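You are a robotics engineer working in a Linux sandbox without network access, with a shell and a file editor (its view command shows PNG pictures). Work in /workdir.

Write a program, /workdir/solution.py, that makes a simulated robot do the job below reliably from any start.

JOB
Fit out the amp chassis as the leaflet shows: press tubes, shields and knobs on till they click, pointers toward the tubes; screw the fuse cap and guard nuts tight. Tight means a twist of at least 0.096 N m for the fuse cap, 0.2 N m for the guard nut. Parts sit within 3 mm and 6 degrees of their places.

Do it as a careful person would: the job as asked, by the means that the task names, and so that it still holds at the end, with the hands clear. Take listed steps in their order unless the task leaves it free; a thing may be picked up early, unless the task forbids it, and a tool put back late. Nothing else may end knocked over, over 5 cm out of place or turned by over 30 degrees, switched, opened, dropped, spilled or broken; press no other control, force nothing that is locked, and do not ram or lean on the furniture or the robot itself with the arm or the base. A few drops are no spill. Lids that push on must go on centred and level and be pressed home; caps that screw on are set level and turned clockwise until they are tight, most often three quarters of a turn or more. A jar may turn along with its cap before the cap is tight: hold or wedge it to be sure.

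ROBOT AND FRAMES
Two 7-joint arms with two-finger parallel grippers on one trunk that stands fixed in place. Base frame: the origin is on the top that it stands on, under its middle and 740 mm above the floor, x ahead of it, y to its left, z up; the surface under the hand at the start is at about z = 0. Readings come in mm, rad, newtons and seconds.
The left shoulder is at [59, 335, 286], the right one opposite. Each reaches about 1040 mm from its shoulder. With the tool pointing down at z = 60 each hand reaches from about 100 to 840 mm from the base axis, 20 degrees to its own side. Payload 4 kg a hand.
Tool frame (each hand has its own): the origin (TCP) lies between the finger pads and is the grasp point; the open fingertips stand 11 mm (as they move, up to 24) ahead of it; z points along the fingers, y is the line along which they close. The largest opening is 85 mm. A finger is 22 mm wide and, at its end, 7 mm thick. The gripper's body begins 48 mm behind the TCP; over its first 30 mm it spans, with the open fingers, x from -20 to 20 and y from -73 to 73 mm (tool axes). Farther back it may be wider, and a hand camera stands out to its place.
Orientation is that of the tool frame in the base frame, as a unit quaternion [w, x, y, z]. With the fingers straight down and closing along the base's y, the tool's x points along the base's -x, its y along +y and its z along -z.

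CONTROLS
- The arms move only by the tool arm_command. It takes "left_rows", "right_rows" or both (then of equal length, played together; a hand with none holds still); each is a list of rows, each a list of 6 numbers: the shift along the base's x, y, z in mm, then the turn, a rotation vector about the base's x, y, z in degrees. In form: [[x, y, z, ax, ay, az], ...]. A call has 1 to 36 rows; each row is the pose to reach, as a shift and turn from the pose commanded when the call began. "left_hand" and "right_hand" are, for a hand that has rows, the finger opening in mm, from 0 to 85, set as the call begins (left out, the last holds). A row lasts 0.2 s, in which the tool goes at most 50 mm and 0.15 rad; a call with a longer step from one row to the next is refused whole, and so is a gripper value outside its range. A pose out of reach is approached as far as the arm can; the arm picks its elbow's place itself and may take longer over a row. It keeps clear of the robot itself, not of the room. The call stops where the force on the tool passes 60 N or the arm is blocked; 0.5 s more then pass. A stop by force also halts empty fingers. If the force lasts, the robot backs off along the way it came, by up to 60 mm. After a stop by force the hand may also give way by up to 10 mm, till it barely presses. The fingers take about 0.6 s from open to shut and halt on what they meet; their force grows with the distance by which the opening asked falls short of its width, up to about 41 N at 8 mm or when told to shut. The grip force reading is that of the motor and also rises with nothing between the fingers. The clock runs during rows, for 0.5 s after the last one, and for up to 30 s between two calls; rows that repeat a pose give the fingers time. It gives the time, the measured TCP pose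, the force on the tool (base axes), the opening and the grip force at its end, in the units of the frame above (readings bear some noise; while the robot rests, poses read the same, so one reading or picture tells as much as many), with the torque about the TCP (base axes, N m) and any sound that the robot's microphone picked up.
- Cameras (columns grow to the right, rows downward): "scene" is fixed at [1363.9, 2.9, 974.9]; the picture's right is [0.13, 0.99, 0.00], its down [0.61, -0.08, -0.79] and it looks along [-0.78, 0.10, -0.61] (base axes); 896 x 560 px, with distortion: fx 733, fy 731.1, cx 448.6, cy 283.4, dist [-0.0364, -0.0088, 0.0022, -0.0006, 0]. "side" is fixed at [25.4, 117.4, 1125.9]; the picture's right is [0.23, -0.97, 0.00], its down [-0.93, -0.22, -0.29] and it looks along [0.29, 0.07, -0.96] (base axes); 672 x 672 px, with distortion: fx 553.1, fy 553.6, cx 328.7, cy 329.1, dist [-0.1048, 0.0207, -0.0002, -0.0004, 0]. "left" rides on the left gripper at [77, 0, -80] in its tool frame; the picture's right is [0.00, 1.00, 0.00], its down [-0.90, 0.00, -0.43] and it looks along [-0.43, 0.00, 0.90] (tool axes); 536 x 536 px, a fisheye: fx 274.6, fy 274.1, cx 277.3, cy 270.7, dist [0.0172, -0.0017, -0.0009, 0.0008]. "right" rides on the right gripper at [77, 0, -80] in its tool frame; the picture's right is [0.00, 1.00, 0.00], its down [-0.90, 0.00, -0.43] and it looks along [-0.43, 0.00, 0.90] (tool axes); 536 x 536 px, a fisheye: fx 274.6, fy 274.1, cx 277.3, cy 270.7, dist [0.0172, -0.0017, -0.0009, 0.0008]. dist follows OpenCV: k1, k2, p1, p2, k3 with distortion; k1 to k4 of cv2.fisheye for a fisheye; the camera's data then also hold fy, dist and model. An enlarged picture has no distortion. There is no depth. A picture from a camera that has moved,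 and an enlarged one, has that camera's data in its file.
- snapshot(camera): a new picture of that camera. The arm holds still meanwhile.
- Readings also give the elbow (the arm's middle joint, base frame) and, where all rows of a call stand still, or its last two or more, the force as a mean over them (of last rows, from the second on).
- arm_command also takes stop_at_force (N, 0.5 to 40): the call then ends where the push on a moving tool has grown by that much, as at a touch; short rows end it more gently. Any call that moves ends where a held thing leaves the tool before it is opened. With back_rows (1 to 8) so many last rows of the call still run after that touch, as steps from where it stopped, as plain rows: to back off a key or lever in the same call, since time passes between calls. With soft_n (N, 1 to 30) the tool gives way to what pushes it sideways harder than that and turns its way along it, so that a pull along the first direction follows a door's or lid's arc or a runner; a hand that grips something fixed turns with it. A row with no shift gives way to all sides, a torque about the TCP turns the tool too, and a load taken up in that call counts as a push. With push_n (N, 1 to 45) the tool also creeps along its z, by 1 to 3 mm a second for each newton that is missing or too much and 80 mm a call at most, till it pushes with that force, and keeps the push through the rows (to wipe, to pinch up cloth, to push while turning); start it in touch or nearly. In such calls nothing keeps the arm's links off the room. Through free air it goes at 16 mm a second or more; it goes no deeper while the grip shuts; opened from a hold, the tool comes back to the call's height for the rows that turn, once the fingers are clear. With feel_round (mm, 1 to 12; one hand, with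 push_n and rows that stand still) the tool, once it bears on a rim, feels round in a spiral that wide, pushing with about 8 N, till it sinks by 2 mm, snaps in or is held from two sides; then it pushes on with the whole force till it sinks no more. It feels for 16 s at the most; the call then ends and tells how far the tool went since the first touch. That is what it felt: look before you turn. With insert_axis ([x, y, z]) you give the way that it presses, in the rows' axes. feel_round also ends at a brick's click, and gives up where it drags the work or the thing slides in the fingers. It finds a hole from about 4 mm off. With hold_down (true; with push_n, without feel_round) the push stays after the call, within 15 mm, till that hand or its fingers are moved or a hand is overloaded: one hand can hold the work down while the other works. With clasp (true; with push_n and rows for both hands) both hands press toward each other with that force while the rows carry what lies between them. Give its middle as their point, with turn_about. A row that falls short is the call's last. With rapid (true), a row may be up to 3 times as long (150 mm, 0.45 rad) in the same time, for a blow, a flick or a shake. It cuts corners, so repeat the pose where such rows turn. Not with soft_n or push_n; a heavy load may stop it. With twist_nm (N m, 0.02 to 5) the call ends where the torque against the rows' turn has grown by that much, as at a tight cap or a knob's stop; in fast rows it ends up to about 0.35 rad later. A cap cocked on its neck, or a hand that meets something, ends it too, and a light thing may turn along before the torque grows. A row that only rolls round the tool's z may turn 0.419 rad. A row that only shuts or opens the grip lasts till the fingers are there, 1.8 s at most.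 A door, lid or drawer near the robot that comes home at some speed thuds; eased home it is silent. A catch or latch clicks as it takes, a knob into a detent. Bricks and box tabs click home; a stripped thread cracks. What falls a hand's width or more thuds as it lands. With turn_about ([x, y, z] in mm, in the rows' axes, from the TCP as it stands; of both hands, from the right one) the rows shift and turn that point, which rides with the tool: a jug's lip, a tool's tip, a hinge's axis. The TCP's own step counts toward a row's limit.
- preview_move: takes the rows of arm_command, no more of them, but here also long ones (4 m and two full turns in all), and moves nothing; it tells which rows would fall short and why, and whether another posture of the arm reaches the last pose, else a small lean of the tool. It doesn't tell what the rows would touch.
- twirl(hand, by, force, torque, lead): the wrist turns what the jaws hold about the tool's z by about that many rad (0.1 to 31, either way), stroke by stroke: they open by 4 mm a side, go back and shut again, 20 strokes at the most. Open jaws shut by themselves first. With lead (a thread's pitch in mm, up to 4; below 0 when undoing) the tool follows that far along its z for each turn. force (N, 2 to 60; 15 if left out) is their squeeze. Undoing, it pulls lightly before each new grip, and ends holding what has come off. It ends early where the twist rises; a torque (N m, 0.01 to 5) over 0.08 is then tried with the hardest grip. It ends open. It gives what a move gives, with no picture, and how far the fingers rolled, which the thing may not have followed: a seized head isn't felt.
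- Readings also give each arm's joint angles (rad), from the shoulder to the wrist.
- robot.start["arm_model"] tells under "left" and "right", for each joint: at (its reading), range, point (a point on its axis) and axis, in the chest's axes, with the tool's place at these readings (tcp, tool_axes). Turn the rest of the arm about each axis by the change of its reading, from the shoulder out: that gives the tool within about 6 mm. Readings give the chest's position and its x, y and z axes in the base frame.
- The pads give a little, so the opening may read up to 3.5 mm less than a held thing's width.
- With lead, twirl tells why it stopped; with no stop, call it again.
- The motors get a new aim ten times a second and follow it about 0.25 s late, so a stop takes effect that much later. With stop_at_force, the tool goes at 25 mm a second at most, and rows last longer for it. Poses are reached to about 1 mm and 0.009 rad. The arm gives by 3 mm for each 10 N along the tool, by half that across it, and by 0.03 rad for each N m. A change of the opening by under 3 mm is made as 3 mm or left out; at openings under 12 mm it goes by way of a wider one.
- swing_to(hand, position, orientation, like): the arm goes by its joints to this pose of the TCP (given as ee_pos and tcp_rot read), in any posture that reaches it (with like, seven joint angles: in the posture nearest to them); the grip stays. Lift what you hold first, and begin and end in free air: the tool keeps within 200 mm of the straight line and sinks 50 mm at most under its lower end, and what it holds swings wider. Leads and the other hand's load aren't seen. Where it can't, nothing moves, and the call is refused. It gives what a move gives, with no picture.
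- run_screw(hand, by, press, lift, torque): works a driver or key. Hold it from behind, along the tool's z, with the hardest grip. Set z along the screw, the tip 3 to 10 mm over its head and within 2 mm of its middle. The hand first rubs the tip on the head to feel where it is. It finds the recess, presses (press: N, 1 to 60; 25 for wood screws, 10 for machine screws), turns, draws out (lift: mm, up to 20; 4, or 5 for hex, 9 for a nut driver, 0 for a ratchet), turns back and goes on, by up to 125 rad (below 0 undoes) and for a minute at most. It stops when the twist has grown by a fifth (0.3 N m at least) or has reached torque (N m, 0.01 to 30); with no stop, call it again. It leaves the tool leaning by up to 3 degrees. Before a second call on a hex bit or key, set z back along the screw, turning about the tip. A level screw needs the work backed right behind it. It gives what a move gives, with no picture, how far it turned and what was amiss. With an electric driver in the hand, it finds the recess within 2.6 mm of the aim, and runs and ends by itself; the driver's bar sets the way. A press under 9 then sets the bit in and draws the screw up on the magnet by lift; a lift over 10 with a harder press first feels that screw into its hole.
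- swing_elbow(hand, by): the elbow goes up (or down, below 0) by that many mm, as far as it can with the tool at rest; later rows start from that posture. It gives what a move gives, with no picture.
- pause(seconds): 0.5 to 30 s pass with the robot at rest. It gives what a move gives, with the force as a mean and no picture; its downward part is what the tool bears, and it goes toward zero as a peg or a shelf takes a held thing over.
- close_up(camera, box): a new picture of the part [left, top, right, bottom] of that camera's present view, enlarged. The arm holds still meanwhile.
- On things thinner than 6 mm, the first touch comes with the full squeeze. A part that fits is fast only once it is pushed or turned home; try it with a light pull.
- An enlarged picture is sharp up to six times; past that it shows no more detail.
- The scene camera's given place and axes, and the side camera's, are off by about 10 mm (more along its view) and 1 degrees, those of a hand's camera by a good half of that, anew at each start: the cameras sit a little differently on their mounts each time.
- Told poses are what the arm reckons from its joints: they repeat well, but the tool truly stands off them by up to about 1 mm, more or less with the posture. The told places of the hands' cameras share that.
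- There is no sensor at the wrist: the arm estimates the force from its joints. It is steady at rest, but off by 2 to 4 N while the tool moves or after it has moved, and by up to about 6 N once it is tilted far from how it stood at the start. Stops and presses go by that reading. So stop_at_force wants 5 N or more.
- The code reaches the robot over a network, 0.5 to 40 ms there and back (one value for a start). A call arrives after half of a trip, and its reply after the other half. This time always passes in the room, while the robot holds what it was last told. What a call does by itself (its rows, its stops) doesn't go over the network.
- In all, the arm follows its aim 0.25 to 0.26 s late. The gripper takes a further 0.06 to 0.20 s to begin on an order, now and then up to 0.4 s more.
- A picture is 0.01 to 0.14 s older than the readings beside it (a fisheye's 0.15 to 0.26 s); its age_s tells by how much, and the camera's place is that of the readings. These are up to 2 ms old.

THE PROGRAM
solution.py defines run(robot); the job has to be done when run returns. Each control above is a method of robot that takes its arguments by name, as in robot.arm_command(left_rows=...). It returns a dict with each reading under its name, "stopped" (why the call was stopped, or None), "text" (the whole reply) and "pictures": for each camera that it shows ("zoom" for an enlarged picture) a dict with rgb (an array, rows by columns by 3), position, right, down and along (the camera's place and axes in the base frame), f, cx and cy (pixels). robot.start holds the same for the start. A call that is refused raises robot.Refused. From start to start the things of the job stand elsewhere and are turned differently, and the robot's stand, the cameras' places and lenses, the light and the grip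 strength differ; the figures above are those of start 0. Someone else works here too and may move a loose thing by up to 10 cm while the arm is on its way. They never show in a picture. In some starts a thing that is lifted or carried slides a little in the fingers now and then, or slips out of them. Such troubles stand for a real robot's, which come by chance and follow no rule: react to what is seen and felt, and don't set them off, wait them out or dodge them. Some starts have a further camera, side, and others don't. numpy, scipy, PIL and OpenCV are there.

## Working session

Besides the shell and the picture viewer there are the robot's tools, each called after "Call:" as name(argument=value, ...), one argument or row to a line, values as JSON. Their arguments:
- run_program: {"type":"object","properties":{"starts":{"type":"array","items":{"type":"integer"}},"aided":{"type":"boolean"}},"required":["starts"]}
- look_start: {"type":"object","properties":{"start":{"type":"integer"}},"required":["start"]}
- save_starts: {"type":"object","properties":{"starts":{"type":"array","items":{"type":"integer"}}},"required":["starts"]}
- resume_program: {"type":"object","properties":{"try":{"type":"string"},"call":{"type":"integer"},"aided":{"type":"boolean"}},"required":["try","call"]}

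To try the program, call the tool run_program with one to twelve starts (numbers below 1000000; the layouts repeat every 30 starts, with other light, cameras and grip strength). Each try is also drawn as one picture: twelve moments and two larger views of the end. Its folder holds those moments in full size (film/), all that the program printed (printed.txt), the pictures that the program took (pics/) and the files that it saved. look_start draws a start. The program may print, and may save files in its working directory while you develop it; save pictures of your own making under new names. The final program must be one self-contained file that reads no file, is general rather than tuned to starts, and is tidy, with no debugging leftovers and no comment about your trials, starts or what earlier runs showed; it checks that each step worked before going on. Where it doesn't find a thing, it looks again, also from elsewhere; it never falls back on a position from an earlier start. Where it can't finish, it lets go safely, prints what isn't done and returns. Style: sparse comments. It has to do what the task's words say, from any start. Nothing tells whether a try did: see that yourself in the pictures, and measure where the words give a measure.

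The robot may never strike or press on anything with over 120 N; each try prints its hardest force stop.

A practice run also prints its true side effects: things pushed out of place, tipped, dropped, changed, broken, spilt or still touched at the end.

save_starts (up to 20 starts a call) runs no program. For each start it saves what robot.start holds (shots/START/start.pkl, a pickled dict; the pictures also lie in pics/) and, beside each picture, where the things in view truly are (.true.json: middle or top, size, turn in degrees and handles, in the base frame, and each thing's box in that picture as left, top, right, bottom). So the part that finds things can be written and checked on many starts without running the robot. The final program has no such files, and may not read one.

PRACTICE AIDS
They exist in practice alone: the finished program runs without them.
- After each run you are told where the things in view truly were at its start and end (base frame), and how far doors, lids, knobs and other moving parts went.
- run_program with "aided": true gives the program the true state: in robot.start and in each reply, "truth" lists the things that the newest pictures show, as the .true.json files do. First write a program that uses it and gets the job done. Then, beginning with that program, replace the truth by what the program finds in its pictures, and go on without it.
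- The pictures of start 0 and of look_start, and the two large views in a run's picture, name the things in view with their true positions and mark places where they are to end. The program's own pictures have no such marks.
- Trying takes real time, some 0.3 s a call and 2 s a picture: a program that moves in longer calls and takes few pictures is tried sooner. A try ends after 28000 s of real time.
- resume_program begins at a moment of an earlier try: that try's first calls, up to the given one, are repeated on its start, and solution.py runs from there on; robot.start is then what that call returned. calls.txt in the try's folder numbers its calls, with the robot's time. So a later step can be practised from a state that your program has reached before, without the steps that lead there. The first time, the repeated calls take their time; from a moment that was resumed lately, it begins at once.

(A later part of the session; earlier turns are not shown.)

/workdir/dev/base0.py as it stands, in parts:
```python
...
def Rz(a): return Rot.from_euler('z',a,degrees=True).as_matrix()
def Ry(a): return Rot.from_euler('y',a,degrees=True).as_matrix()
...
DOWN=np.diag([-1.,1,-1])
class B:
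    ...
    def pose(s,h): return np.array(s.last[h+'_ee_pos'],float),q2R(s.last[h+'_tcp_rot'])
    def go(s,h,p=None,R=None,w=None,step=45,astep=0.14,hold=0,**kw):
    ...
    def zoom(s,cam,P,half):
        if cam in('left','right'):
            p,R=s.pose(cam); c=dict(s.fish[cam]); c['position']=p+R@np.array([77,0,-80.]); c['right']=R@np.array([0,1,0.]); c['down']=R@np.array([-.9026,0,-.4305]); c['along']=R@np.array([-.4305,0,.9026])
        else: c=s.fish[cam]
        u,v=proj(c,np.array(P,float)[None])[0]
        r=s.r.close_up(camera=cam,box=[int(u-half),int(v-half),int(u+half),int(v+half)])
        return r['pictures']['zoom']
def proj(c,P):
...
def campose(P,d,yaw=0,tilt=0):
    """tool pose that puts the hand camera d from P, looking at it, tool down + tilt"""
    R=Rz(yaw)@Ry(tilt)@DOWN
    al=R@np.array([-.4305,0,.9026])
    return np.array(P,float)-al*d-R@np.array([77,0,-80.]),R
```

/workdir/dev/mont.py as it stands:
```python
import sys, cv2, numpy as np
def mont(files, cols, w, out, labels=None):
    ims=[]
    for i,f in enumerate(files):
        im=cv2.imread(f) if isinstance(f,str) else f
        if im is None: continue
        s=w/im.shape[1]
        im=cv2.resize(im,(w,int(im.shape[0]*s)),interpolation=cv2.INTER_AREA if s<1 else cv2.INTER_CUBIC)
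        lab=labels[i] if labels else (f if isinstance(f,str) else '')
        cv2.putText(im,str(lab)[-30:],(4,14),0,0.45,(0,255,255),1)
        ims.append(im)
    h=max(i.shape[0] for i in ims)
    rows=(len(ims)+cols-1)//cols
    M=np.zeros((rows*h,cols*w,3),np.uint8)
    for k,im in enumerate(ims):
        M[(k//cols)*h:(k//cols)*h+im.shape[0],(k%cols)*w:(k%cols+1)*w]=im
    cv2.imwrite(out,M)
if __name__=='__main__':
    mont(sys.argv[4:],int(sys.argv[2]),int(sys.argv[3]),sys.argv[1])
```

View /workdir/view/m1.png

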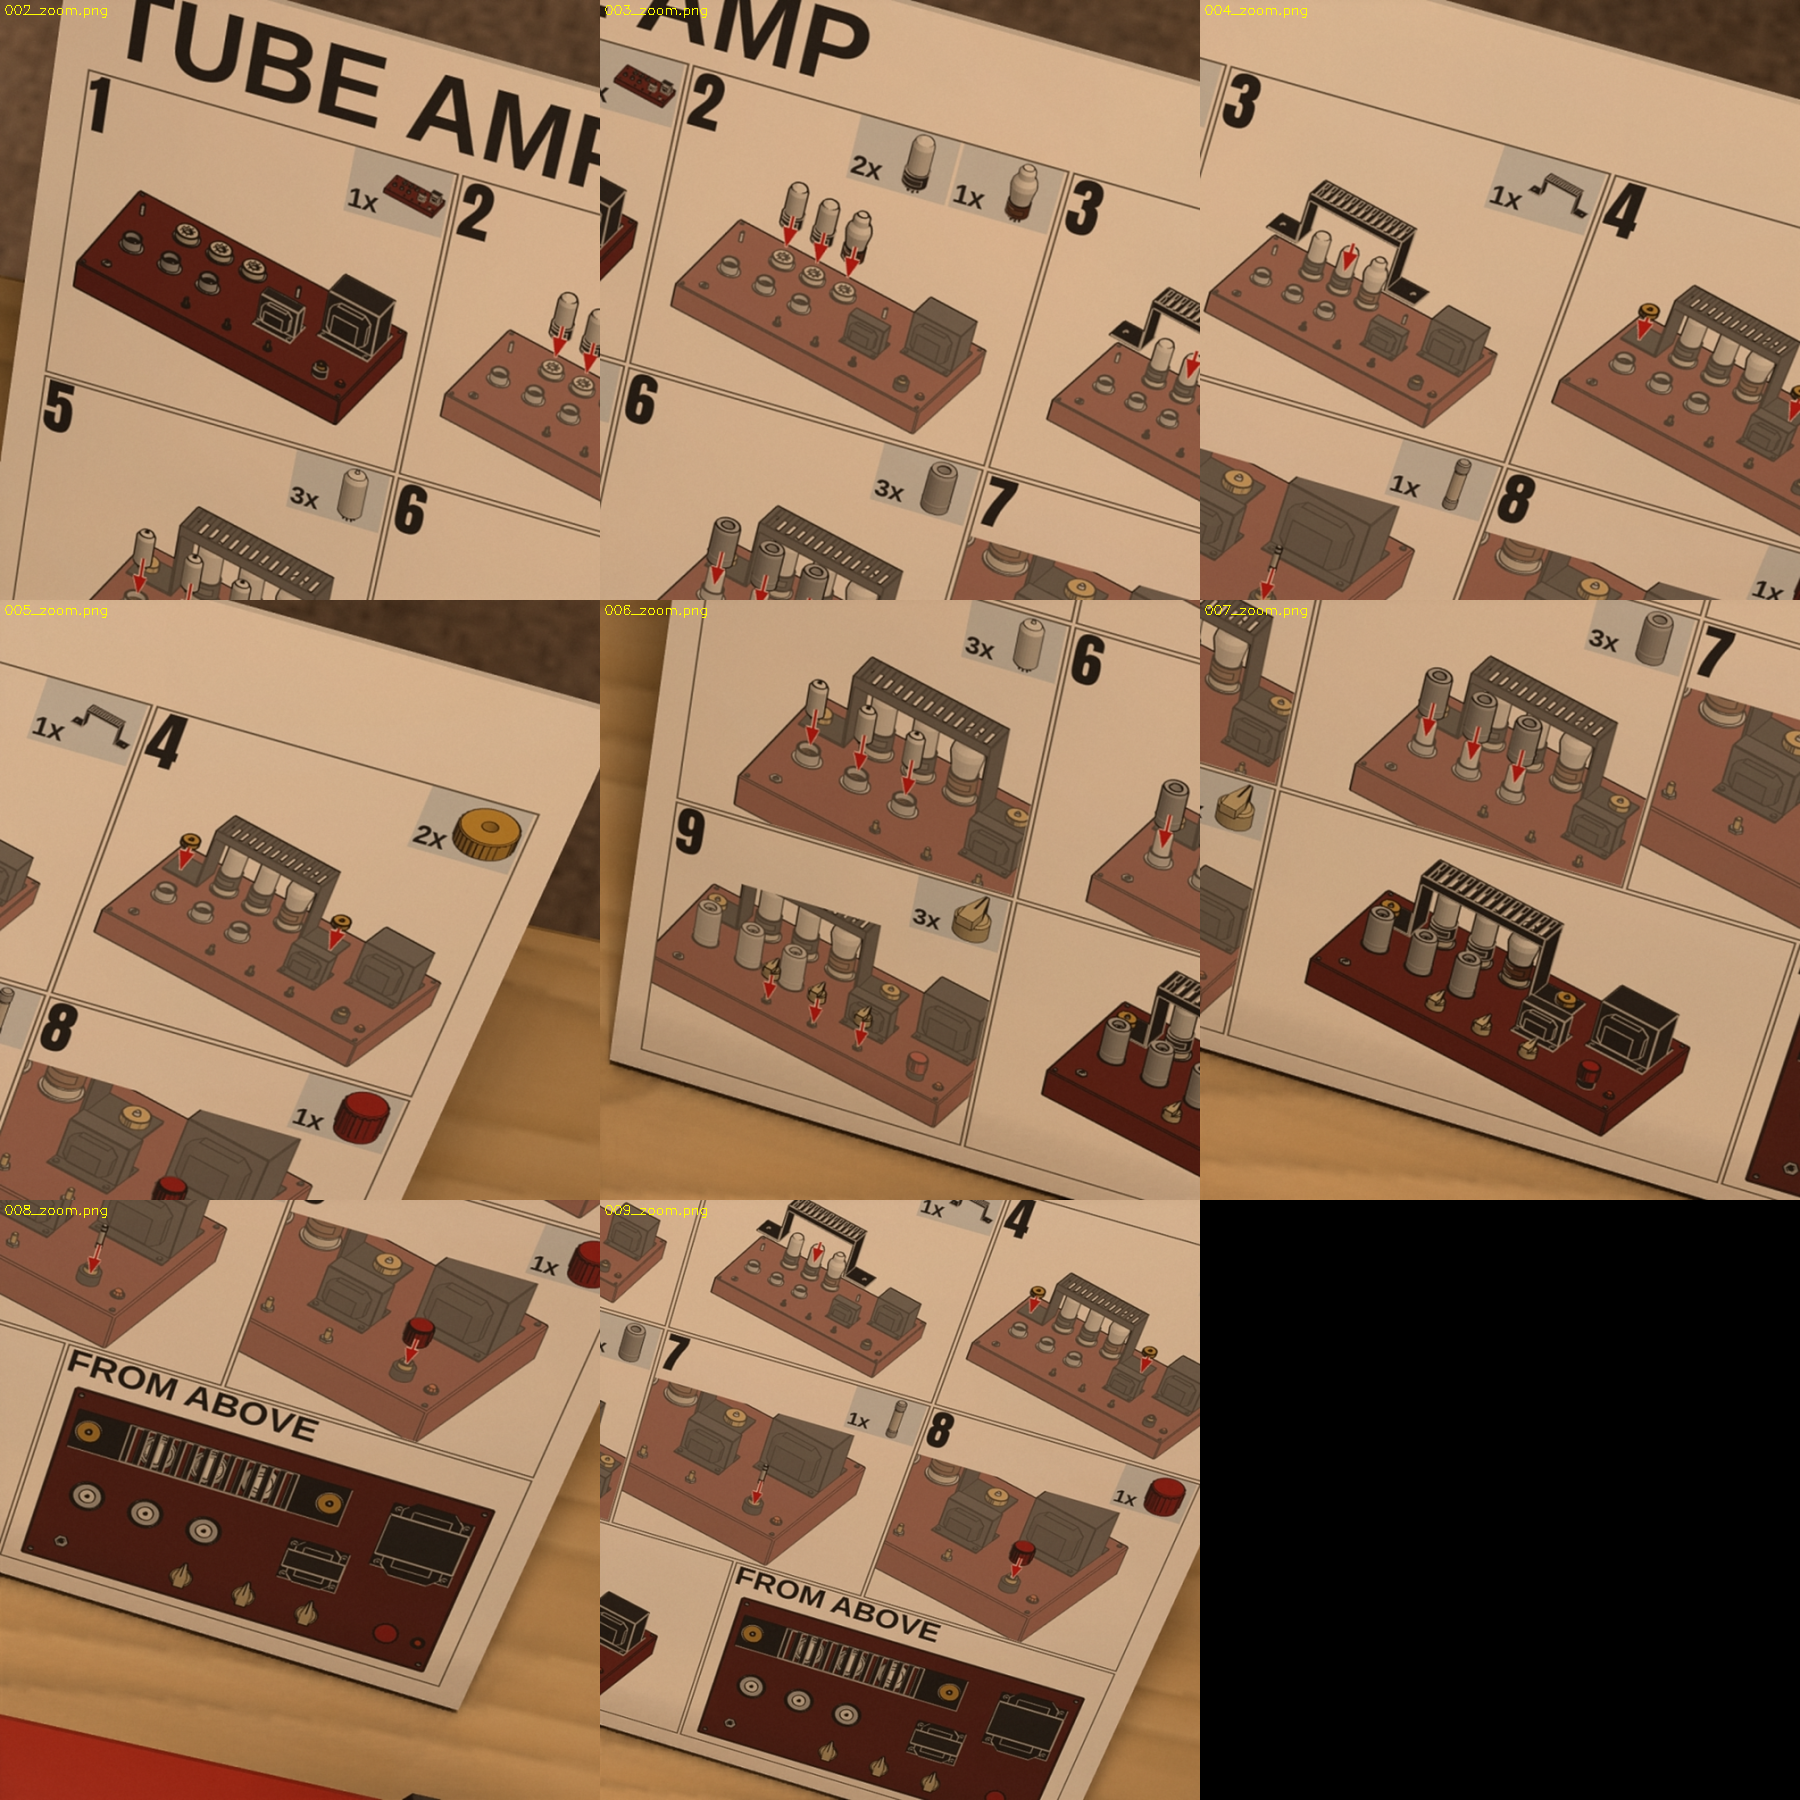

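View /workdir/view/m2.png

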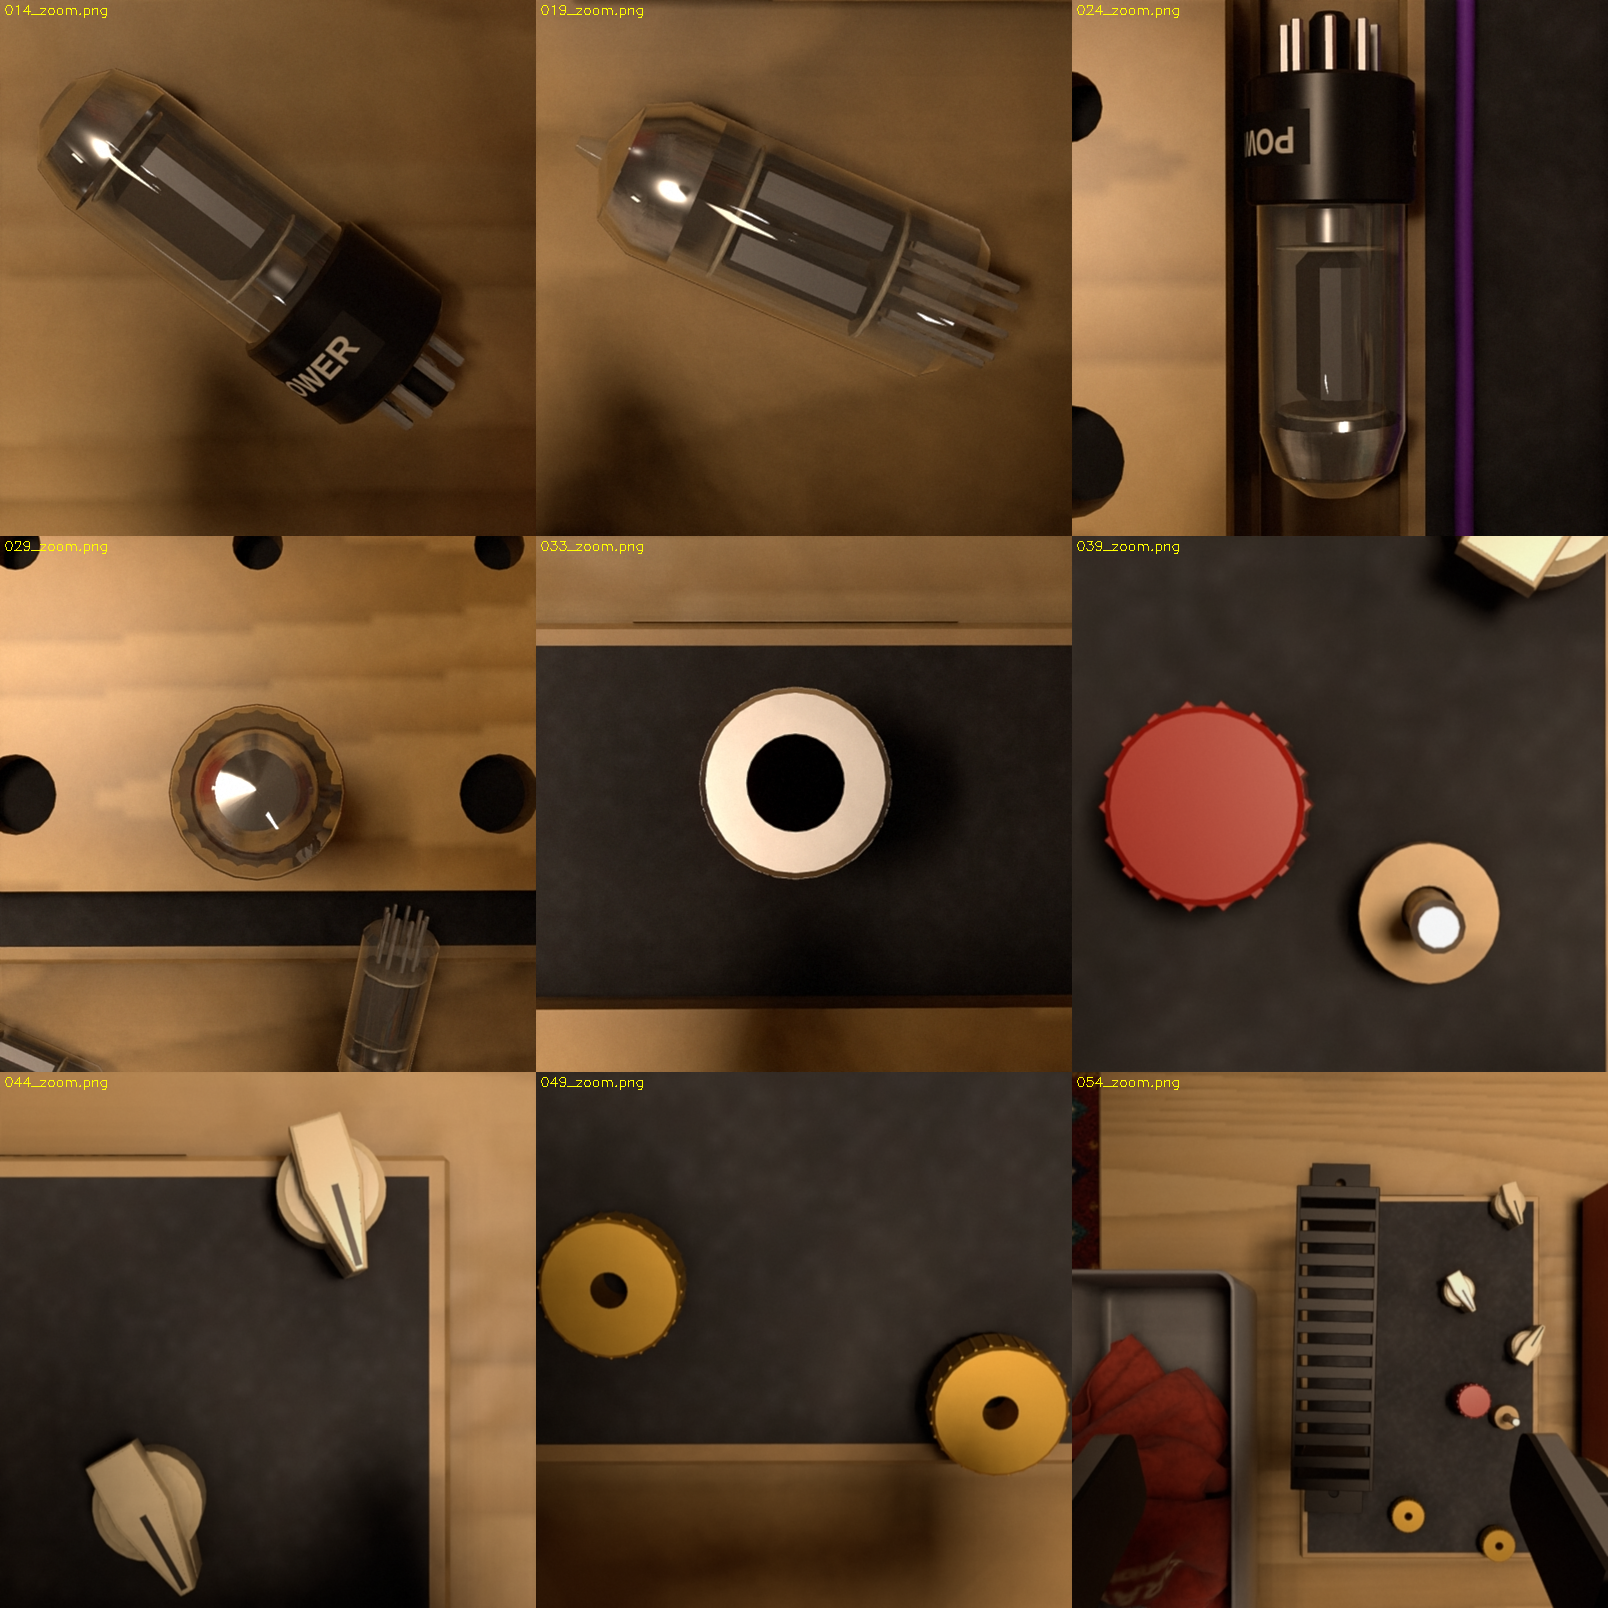

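View /workdir/view/m3.png

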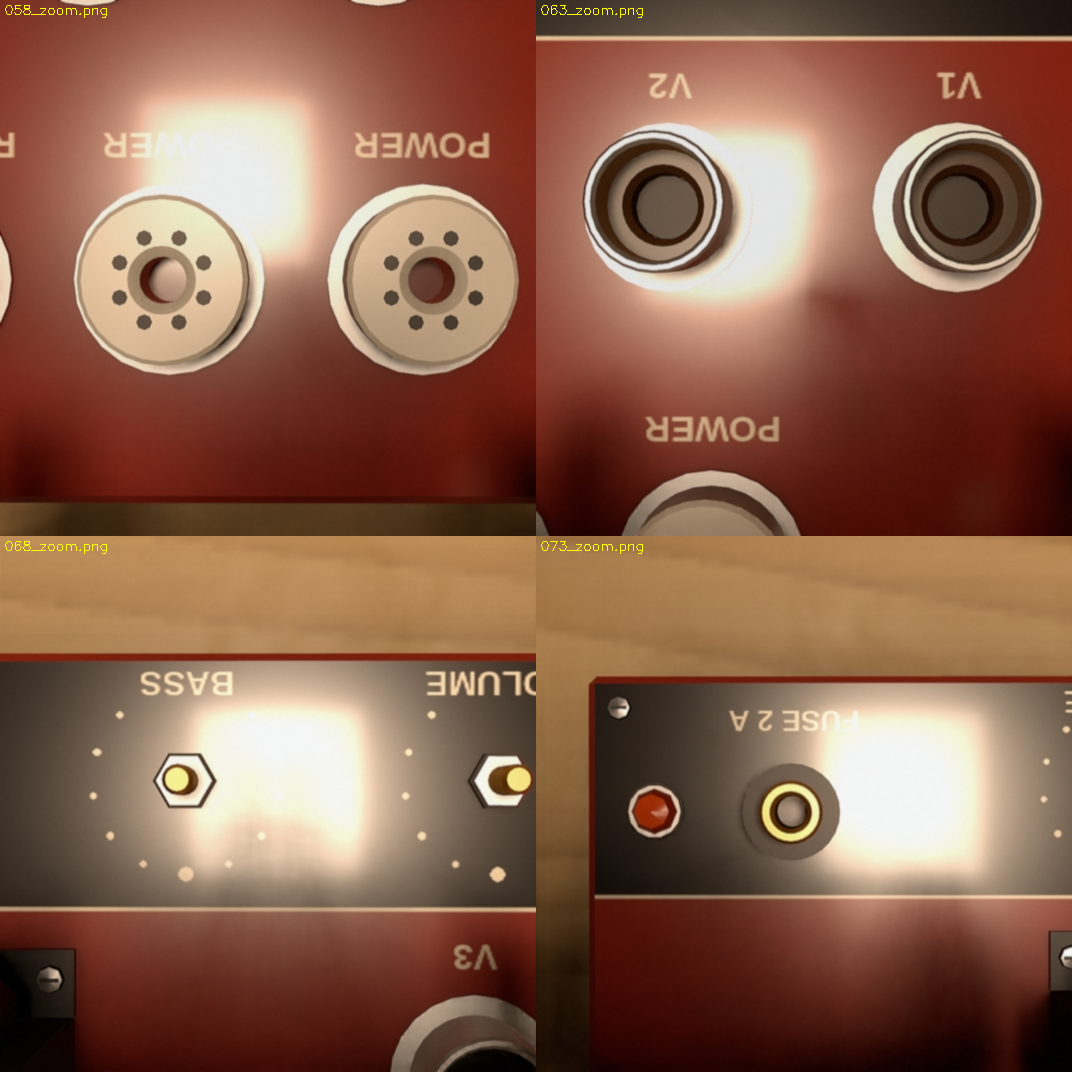

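```bash
cd /workdir; cat > dev/truth.py <<'E'
import json,glob
def truth(s):
    T={}
    for f in sorted(glob.glob(f'/workdir/shots/{s%30}/pics/*.true.json')):
        for t in json.load(open(f))['things']:
            T[(t['name'],tuple(t['centre']))]=t
    return [T[k] for k in sorted(T)]
E
cd dev; python3 - <<'E'
from truth import *
ab={'amp chassis':'CH','fuse':'F','fuse cap':'C','guard nut':'N','pointer knob':'K','power tube':'P','preamp tube':'p','rectifier tube':'R','tube guard':'G','tube shield':'S'}
for s in range(30):
    T=truth(s)
    print(s,' '.join(f"{ab[t['name']]}({t['centre'][0]:.0f},{t['centre'][1]:.0f},{t['centre'][2]:.0f}"+(f",y{t['yaw']:.0f}" if t['name'] in('amp chassis','tube guard') else '')+(f",t{t['tilt']}" if t['tilt'] else '')+")" for t in T))
E
cd ..; python3 - <<'E'
import sys; sys.path.insert(0,'dev')
import pickle,numpy as np,cv2
from base0 import *; from truth import *; from mont import mont
ims=[]
for s in range(30):
    d=pickle.load(open(f'shots/{s}/start.pkl','rb')); c=d['pictures']['side']
    ch=truth(s)[0]['centre']
    xs=np.arange(650,-50,-1.5); ys=np.arange(ch[1]+650,ch[1]-550,-1.5)
    P=np.stack(np.broadcast_arrays(xs[:,None],ys[None],np.full((1,1),15.)),-1)
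    uv=proj(c,P.reshape(-1,3)).reshape(len(xs),len(ys),2).astype(np.float32)
    ims.append(cv2.remap(c['rgb'],uv[...,0],uv[...,1],cv2.INTER_LINEAR)[...,::-1].copy())
mont(ims[:15],3,640,'view/m1.png',list(range(15)))
mont(ims[15:],3,640,'view/m2.png',list(range(15,30)))
E
```

```text
0 CH(325,70,66,y-90) F(395,-205,24) C(381,-233,20) N(471,-281,15) N(494,-211,15) K(232,-202,19) P(353,530,16,t93) P(561,459,16,t93) p(353,291,10,t89) p(452,450,15,t107) p(470,346,10,t91) R(392,415,62) G(334,-336,66,y179) S(110,495,16,t90) S(167,367,16,t90) S(255,415,39)
1 CH(325,-80,66,y-90) F(395,-355,24) C(444,-303,12,t90) N(496,-363,15) N(515,-409,12,t53) K(239,-345,19) P(392,200,57) P(538,304,16,t93) p(269,146,10,t89) p(325,330,47) p(421,382,10,t91) R(392,265,62) G(365,-482,66,y0) S(165,271,16,t90) S(180,205,16,t90) S(271,336,24,t90)
2 CH(275,70,66,y-90) F(345,-205,24) C(345,-153,12,t89) N(354,-268,15) N(455,-241,15) K(124,-164,11) P(268,565,26,t90) P(342,350,57) p(343,528,10,t91) p(408,410,10,t89) p(443,504,10,t91) R(418,345,17,t90) G(315,-332,66,y0) S(21,520,16,t90) S(38,451,16,t90) S(184,301,16,t90)
3 CH(321,-36,66,y-88) F(395,-305,24) C(386,-336,20) N(463,-262,7) N(519,-270,8,t14) K(207,-308,11) P(392,250,57) P(464,390,19,t86) p(342,196,10,t91) p(388,431,10,t91) p(521,221,10,t89) R(465,332,20,t96) G(365,-432,66,y0) S(238,401,24,t90) S(239,251,24,t90) S(255,315,39)
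4 CH(325,-180,66,y-90) F(395,-455,24) C(445,-435,20) N(460,-512,15) N(525,-451,7) K(232,-429,19) P(392,230,57) P(524,99,16,t93) p(385,283,10,t91) p(461,165,10,t91) p(486,267,10,t90) R(392,165,62) G(365,-582,66,y0) S(42,227,16,t90) S(109,132,16,t90) S(220,97,24,t90)
5 CH(329,13,66,y-91) F(405,-263,24) C(423,-292,20) N(450,-338,15) N(502,-322,15) K(244,-304,19) P(397,297,57) P(432,473,24,t90) p(285,260,17,t114) p(330,299,47) p(518,293,10,t89) R(398,362,62) G(374,-390,66,y0) S(230,267,24,t90) S(241,372,24,t90) S(288,441,24,t90)
6 CH(325,-80,66,y-90) F(395,-355,24) C(398,-391,20) N(491,-330,15) N(505,-426,15) K(180,-356,11) P(461,251,20,t102) P(478,310,16,t93) p(323,143,10,t91) p(333,378,10,t89) p(494,370,10,t91) R(460,191,17,t89) G(365,-482,66,y0) S(75,205,16,t90) S(190,206,16,t90) S(227,348,24,t90)
7 CH(331,27,66,y-89) F(395,-255,24) C(481,-232,20) N(454,-288,15) N(520,-292,8,t14) K(262,-312,19) P(397,291,57) P(535,430,16,t93) p(330,293,47) p(334,423,47) p(374,484,10,t90) R(399,356,62) G(365,-382,66,y0) S(209,467,16,t90) S(229,309,24,t90) S(262,360,39)
8 CH(325,20,66,y-90) F(395,-255,24) C(386,-203,12,t89) N(422,-317,15) N(524,-298,7) K(293,-269,19) P(432,465,23,t93) P(472,305,16,t93) p(239,482,10,t90) p(325,365,47) p(385,252,10,t90) R(444,397,30,t68) G(365,-382,66,y0) S(122,434,16,t90) S(177,363,16,t90) S(191,297,20,t83)
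9 CH(325,-180,66,y-90) F(402,-468,24) C(414,-520,20) N(459,-417,7) N(498,-540,15) K(277,-444,19) P(481,216,16,t93) P(538,140,16,t93) p(266,58,16,t73) p(325,230,47) p(467,56,10,t91) R(392,165,62) G(369,-594,66,y-1) S(100,160,16,t90) S(147,120,16,t90) S(281,205,24,t90)
10 CH(325,-80,66,y-90) F(395,-355,24) C(500,-415,20) N(421,-415,15) N(454,-318,10,t44) K(202,-435,11) P(402,147,51,t25) P(504,260,16,t93) p(325,265,47) p(407,384,10,t90) p(451,160,10,t90) R(392,265,62) G(308,-498,66,y0) S(128,330,16,t90) S(258,180,24,t90) S(274,268,24,t90)
11 CH(340,-88,66,y-89) F(405,-357,24) C(412,-423,20) N(495,-360,15) N(512,-417,15) K(214,-331,11) P(326,327,57) P(392,330,57) p(277,159,16,t113) p(315,377,10,t91) p(376,383,10,t90) R(498,350,17,t89) G(367,-481,66,y-4) S(199,190,21,t81) S(239,322,24,t90) S(255,265,39)
12 CH(335,118,66,y-90) F(395,-155,24) C(346,-105,12,t90) N(420,-210,15) N(500,-128,15) K(198,-174,11) P(392,400,57) P(474,405,16,t94) p(272,575,10,t90) p(287,379,18,t91) p(325,465,47) R(463,530,18,t88) G(365,-282,66,y0) S(146,573,16,t90) S(163,474,16,t90) S(240,347,16,t90)
13 CH(279,-31,66,y-90) F(345,-305,24) C(379,-381,20) N(243,-431,15) N(443,-305,15) K(127,-269,11) P(336,251,57) P(369,430,16,t94) p(213,420,18,t83) p(267,193,10,t89) p(487,310,10,t89) R(335,316,62) G(420,-441,63,y-2,t2) S(170,370,24,t90) S(173,305,24,t90) S(185,244,24,t90)
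14 CH(344,-71,66,y-90) F(395,-355,24) C(432,-394,20) N(460,-355,15) N(521,-401,8,t13) K(264,-329,19) P(472,296,16,t94) P(493,375,16,t93) p(325,265,47) p(325,330,47) p(494,208,10,t89) R(392,265,62) G(342,-477,66,y-3) S(159,216,16,t90) S(255,187,24,t90) S(276,290,24,t90)
15 CH(271,14,66,y-93) F(345,-255,24) C(447,-278,20) N(351,-326,15) N(431,-331,15) K(183,-238,19) P(340,298,57) P(406,480,16,t93) p(200,478,10,t91) p(279,483,10,t91) p(413,265,10,t89) R(489,419,17,t90) G(405,-392,63,y-2,t2) S(95,448,16,t90) S(180,382,24,t90) S(191,284,24,t90)
16 CH(325,120,66,y-90) F(395,-155,24) C(506,-146,20) N(340,-116,10,t36) N(449,-206,15) K(181,-188,11) P(392,400,57) P(477,549,16,t93) p(319,342,10,t89) p(345,582,10,t90) p(495,468,10,t91) R(392,465,62) G(365,-282,66,y0) S(82,565,16,t90) S(151,457,16,t90) S(255,400,39)
17 CH(346,-80,66,y-95) F(395,-355,24) C(516,-325,16,t26) N(428,-358,15) N(523,-404,12,t90) K(283,-418,19) P(396,195,57) P(516,360,19,t85) p(329,194,47) p(351,370,10,t91) p(520,181,10,t91) R(394,260,62) G(365,-482,66,y0) S(114,220,16,t90) S(224,354,24,t90) S(271,212,24,t90)
18 CH(275,70,66,y-90) F(345,-205,24) C(345,-262,20) N(378,-199,15) N(410,-262,15) K(258,-156,13,t90) P(345,473,57) P(346,411,57) p(223,292,10,t90) p(245,533,10,t90) p(348,525,10,t90) R(417,340,17,t90) G(315,-332,66,y0) S(164,431,23,t104) S(176,374,24,t90) S(231,444,24,t90)
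19 CH(275,-30,66,y-90) F(345,-305,24) C(439,-343,20) N(299,-266,9,t34) N(450,-280,15) K(184,-290,19) P(380,196,16,t94) P(478,323,16,t93) p(275,197,10,t91) p(275,380,47) p(278,432,10,t91) R(342,315,62) G(315,-432,66,y0) S(130,248,16,t90) S(181,368,24,t90) S(221,302,24,t90)
20 CH(340,-171,66,y-92) F(395,-455,24) C(453,-511,20) N(516,-520,11,t50) N(523,-445,7) K(206,-421,13,t23) P(338,279,16,t93) P(491,104,16,t93) p(325,100,47) p(325,165,47) p(493,187,10,t91) R(417,315,27,t87) G(365,-582,66,y0) S(78,201,16,t90) S(112,155,16,t90) S(188,55,16,t90)
21 CH(325,-30,66,y-90) F(395,-305,24) C(437,-252,12,t90) N(335,-267,10,t40) N(506,-346,15) K(246,-339,19) P(392,380,57) P(486,230,16,t93) p(288,192,10,t91) p(357,428,10,t91) p(480,385,10,t89) R(496,315,18,t87) G(365,-432,66,y0) S(183,237,16,t90) S(198,366,21,t81) S(255,315,39)
22 CH(333,-192,66,y-90) F(395,-455,24) C(539,-439,12,t90) N(436,-457,15) N(509,-510,15) K(169,-425,11) P(398,219,57) P(518,95,16,t94) p(352,33,10,t91) p(359,267,10,t90) p(535,219,10,t91) R(398,154,62) G(365,-582,66,y0) S(62,190,16,t90) S(245,144,24,t90) S(259,73,24,t90)
23 CH(336,16,66,y-94) F(395,-255,24) C(536,-248,12,t90) N(403,-318,15) N(517,-322,10,t41) K(230,-233,19) P(392,430,57) P(463,292,35,t58) p(325,300,47) p(331,476,10,t90) p(522,396,10,t89) R(392,365,62) G(279,-391,63,y176,t2) S(143,459,16,t90) S(162,368,16,t90) S(235,303,24,t90)
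24 CH(253,154,66,y-90) F(345,-105,24) C(397,-100,20) N(446,-137,15) N(469,-182,10,t38) K(156,-89,13,t24) P(342,450,57) P(342,580,57) p(273,628,10,t90) p(275,450,47) p(409,402,10,t89) R(407,529,17,t89) G(315,-232,66,y0) S(33,490,16,t90) S(66,584,16,t90) S(78,412,16,t90)
25 CH(325,70,66,y-90) F(401,-216,24) C(452,-263,20) N(467,-165,7) N(514,-179,8,t15) K(194,-244,11) P(413,297,51,t25) P(433,503,24,t93) p(325,350,47) p(325,415,47) p(325,480,47) R(510,403,17,t89) G(369,-343,66,y-1) S(207,416,21,t101) S(227,337,24,t90) S(278,512,24,t90)
26 CH(325,20,66,y-90) F(395,-255,24) C(441,-234,20) N(460,-312,15) N(524,-306,7) K(277,-258,19) P(434,444,24,t94) P(481,333,16,t93) p(325,430,47) p(374,477,10,t91) p(447,250,10,t89) R(476,384,20,t97) G(365,-382,66,y0) S(185,440,16,t90) S(196,380,16,t90) S(255,300,39)
27 CH(332,-93,66,y89) F(403,-368,24) C(546,-423,12,t90) N(395,-441,15) N(468,-367,15) K(173,-327,11) P(437,381,26,t95) P(481,295,16,t93) p(347,136,10,t90) p(396,383,10,t90) p(433,145,10,t91) R(472,232,20,t98) G(375,-495,66,y1) S(159,307,16,t90) S(192,250,20,t82) S(272,182,24,t90)
28 CH(332,-67,66,y-89) F(395,-355,24) C(478,-396,20) N(486,-326,15) N(524,-422,7) K(307,-329,19) P(405,422,27,t94) P(487,190,16,t94) p(325,265,47) p(325,330,47) p(466,217,10,t89) R(392,265,62) G(365,-482,66,y0) S(175,325,16,t90) S(255,265,39) S(279,215,24,t90)
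29 CH(325,-80,66,y-90) F(395,-355,24) C(524,-431,12) N(318,-317,10,t41) N(473,-424,15) K(180,-435,11) P(392,200,57) P(446,379,22,t103) p(322,148,10,t89) p(328,375,10,t91) p(473,288,10,t91) R(528,202,18,t88) G(365,-482,66,y0) S(144,217,16,t90) S(144,294,16,t90) S(270,250,24,t90)
```

View /workdir/view/m2.png

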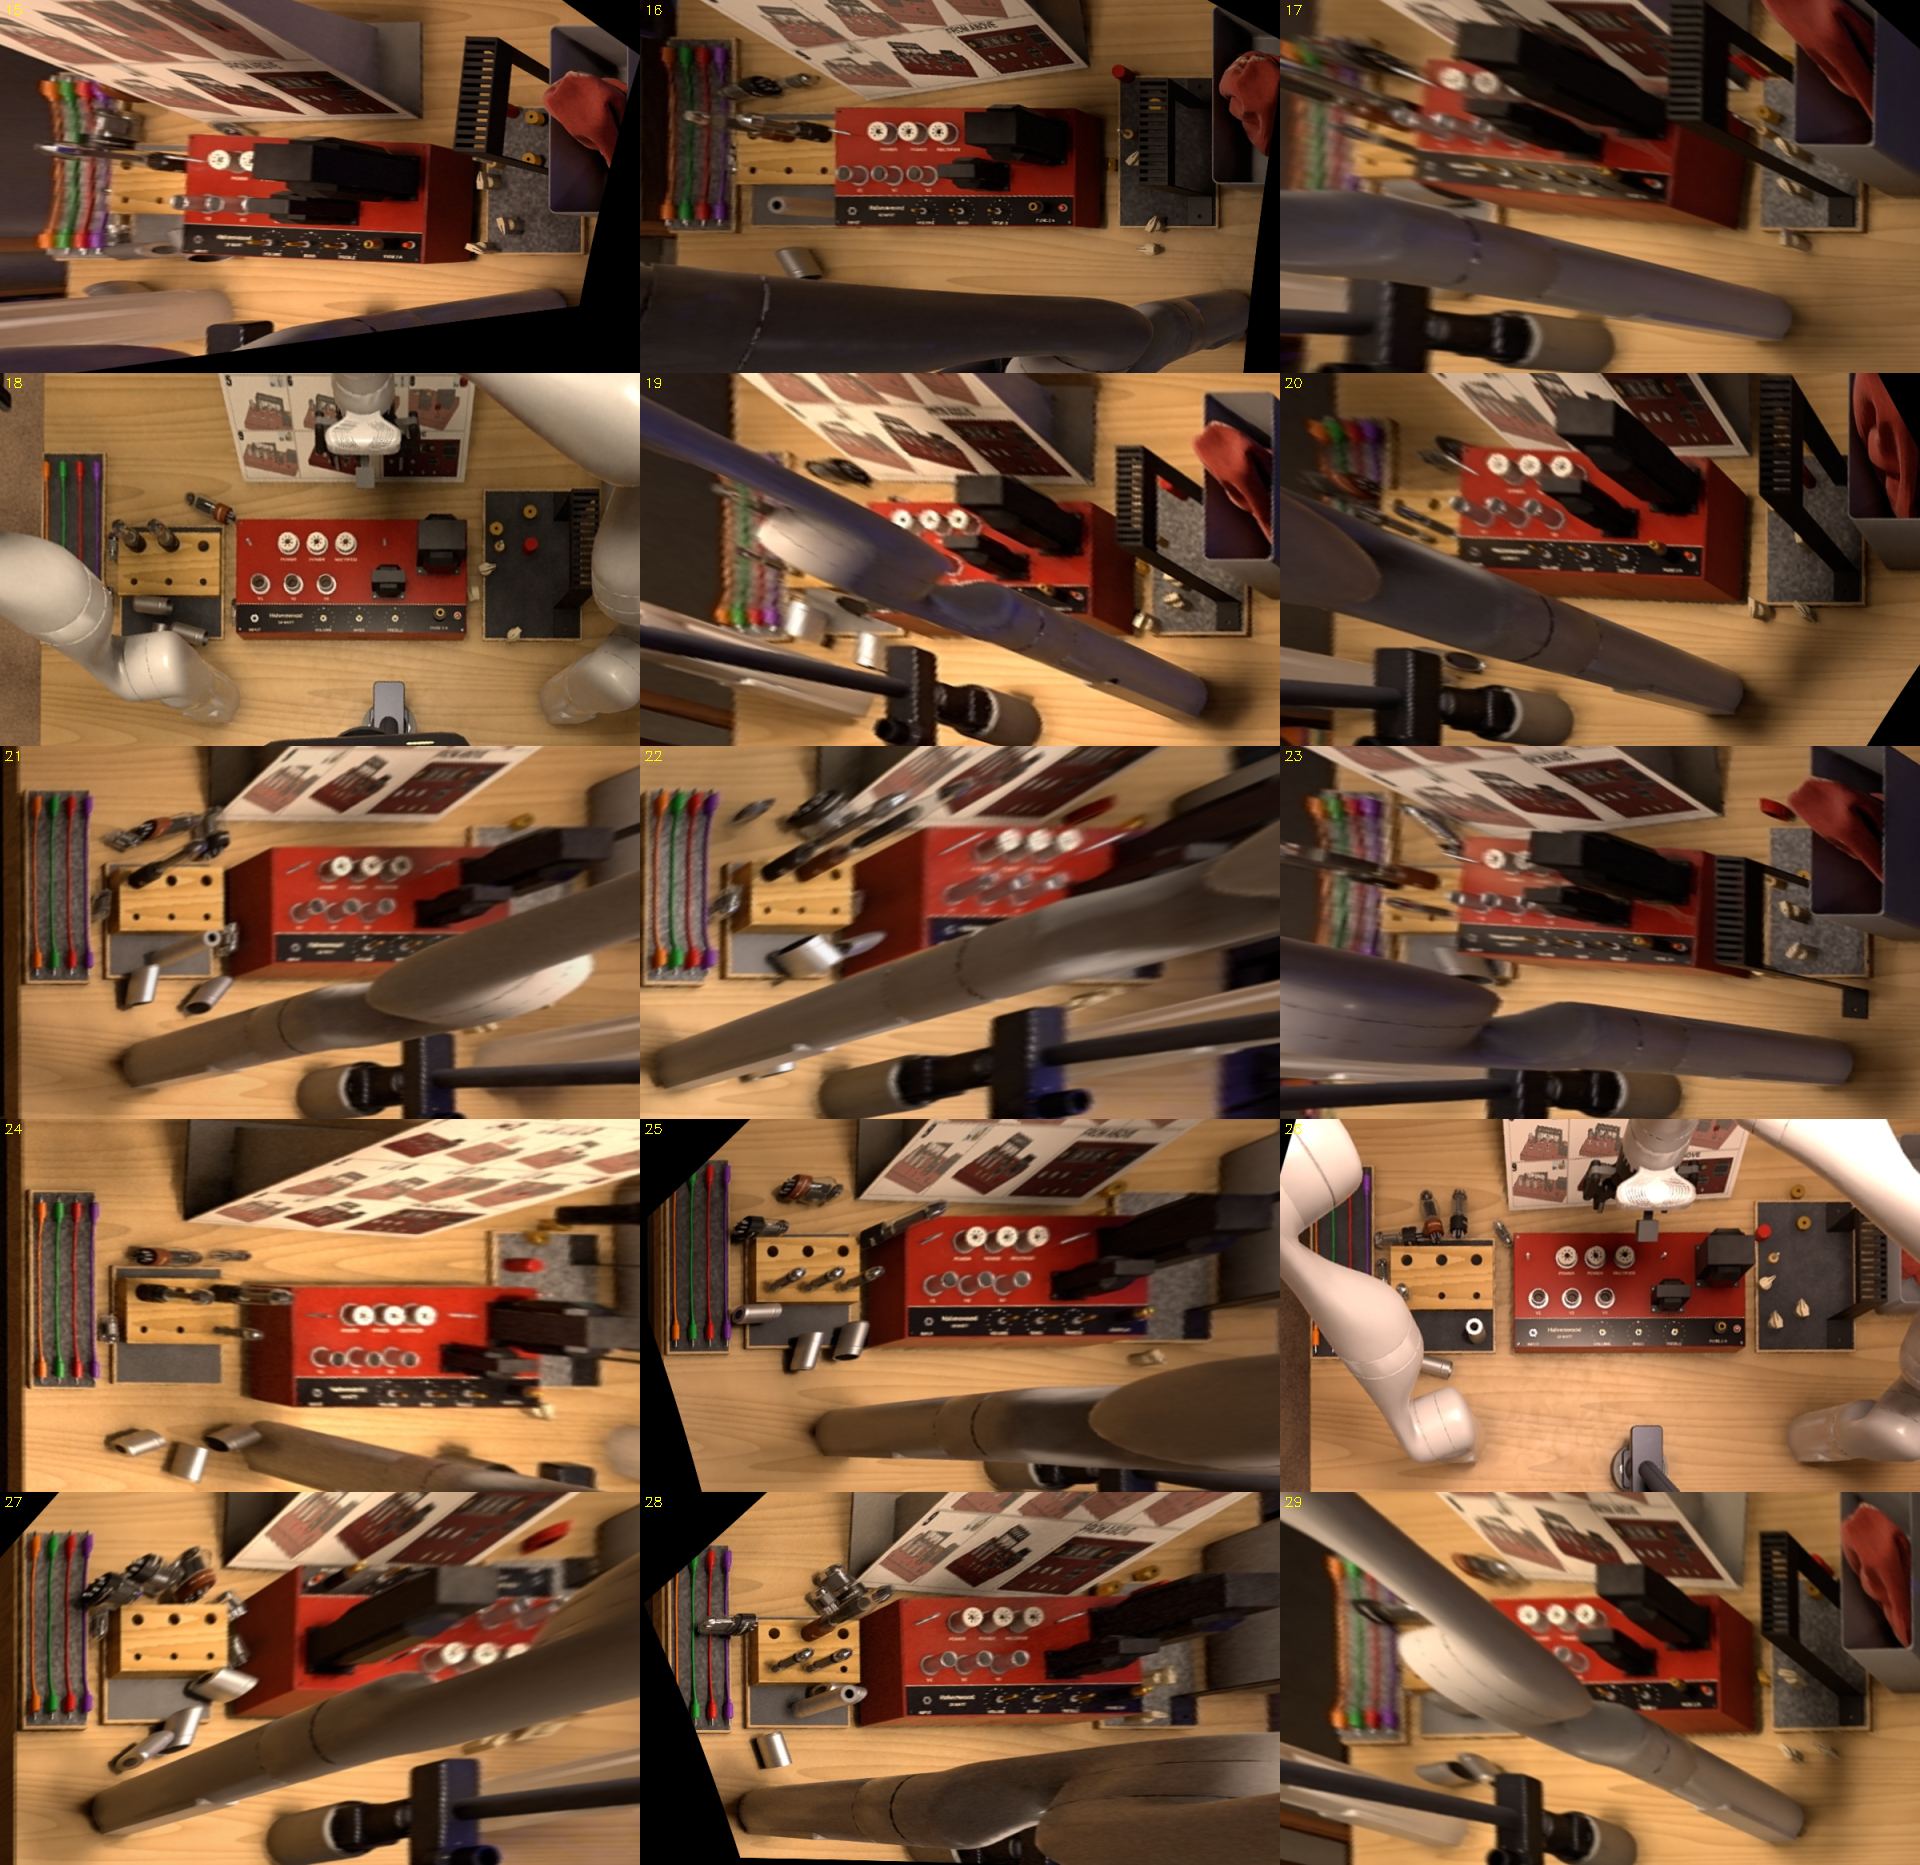

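```bash
cd /workdir
cat dev/base0.py > solution.py; cat >> solution.py <<'E'
import os,time
def run(robot):
    b=B(robot); print(os.getcwd(),os.cpu_count(),time.time())
    log=[]
    def shot(h,P,half,tag):
        t=time.time()
        z=b.zoom(h,P,half); log.append(dict(tag=tag,h=h,pose=b.pose(h),pic=z,q=b.last[h+'_joint angles'],last={k:v for k,v in b.last.items() if k not in('pictures','text')}))
        print(tag,'pic',time.time()-t)
    def mv(h,p,R):
        t=time.time(); r=b.go(h,p,R,hold=1); print(h,r['stopped'],np.round(b.pose(h)[0]-p,1),np.round(np.degrees(Rot.from_matrix(b.pose(h)[1]@R.T).as_rotvec()),2),r[h+'_joint angles'],round(time.time()-t,2),r['t'])
    c=np.array([325,70,45.])
    for yaw,tilt,d,off,half in [(0,25,330,(0,0,0),170),(0,25,230,(0,110,0),130),(0,25,230,(0,-110,0),130),(0,0,250,(0,110,0),130),(0,0,250,(0,-110,0),130),(90,0,250,(0,110,0),130),(90,0,250,(0,-110,0),130),(90,25,330,(0,0,0),170),(180,10,250,(0,110,0),130),(180,10,250,(0,-110,0),130),(180,25,330,(0,0,0),170),(260,0,250,(0,110,0),130),(260,0,250,(0,-110,0),130)]:
        P=c+off; p,R=campose(P,d,yaw,tilt); mv('right',p,R); shot('right',P,half,'ch')
    for yaw,tilt,d,P,half in [(180,25,330,(334,-336,60),150),(260,-10,330,(334,-336,60),150),(90,-20,300,(334,-336,60),150),(90,25,450,(400,-400,60),190),(20,-20,400,(560,70,100),190)]:
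        p,R=campose(P,d,yaw,tilt); q=b.cmd['right'][0].copy(); q[2]=max(q[2],280); b.go('right',q); q=p.copy(); q[2]=max(q[2],280); b.go('right',q,R); mv('right',p,R); shot('right',P,half,'g')
    mv('right',[380,-50,300],Rz(90)@DOWN)
    # the left camera looks at the right hand
    R=Rz(-90)@Ry(-64.5)@DOWN
    pl=np.array([380,-50,380.])+np.array([0,330,0])-R@np.array([77,0,-80.])
    b.go('left',[400,400,380],Rz(-90)@DOWN); mv('left',pl,R)
    for yaw,w in [(90,85),(90,33),(90,0),(180,33),(135,33),(270,33)]:
        b.go('right',None,Rz(yaw)@DOWN,w=w,hold=5); shot('left',[380,-50,390],125,'grip')
    for w in (85,50,33,20,0):
        b.go('right',w=w,hold=5); z=robot.snapshot(camera='right')['pictures']['right']; log.append(dict(tag='own',h='right',pose=b.pose('right'),pic=z,w=b.last['right_width']))
    pickle.dump(log,open('log.pkl','wb')); print(time.time())
E
```

```text
(no output)
```

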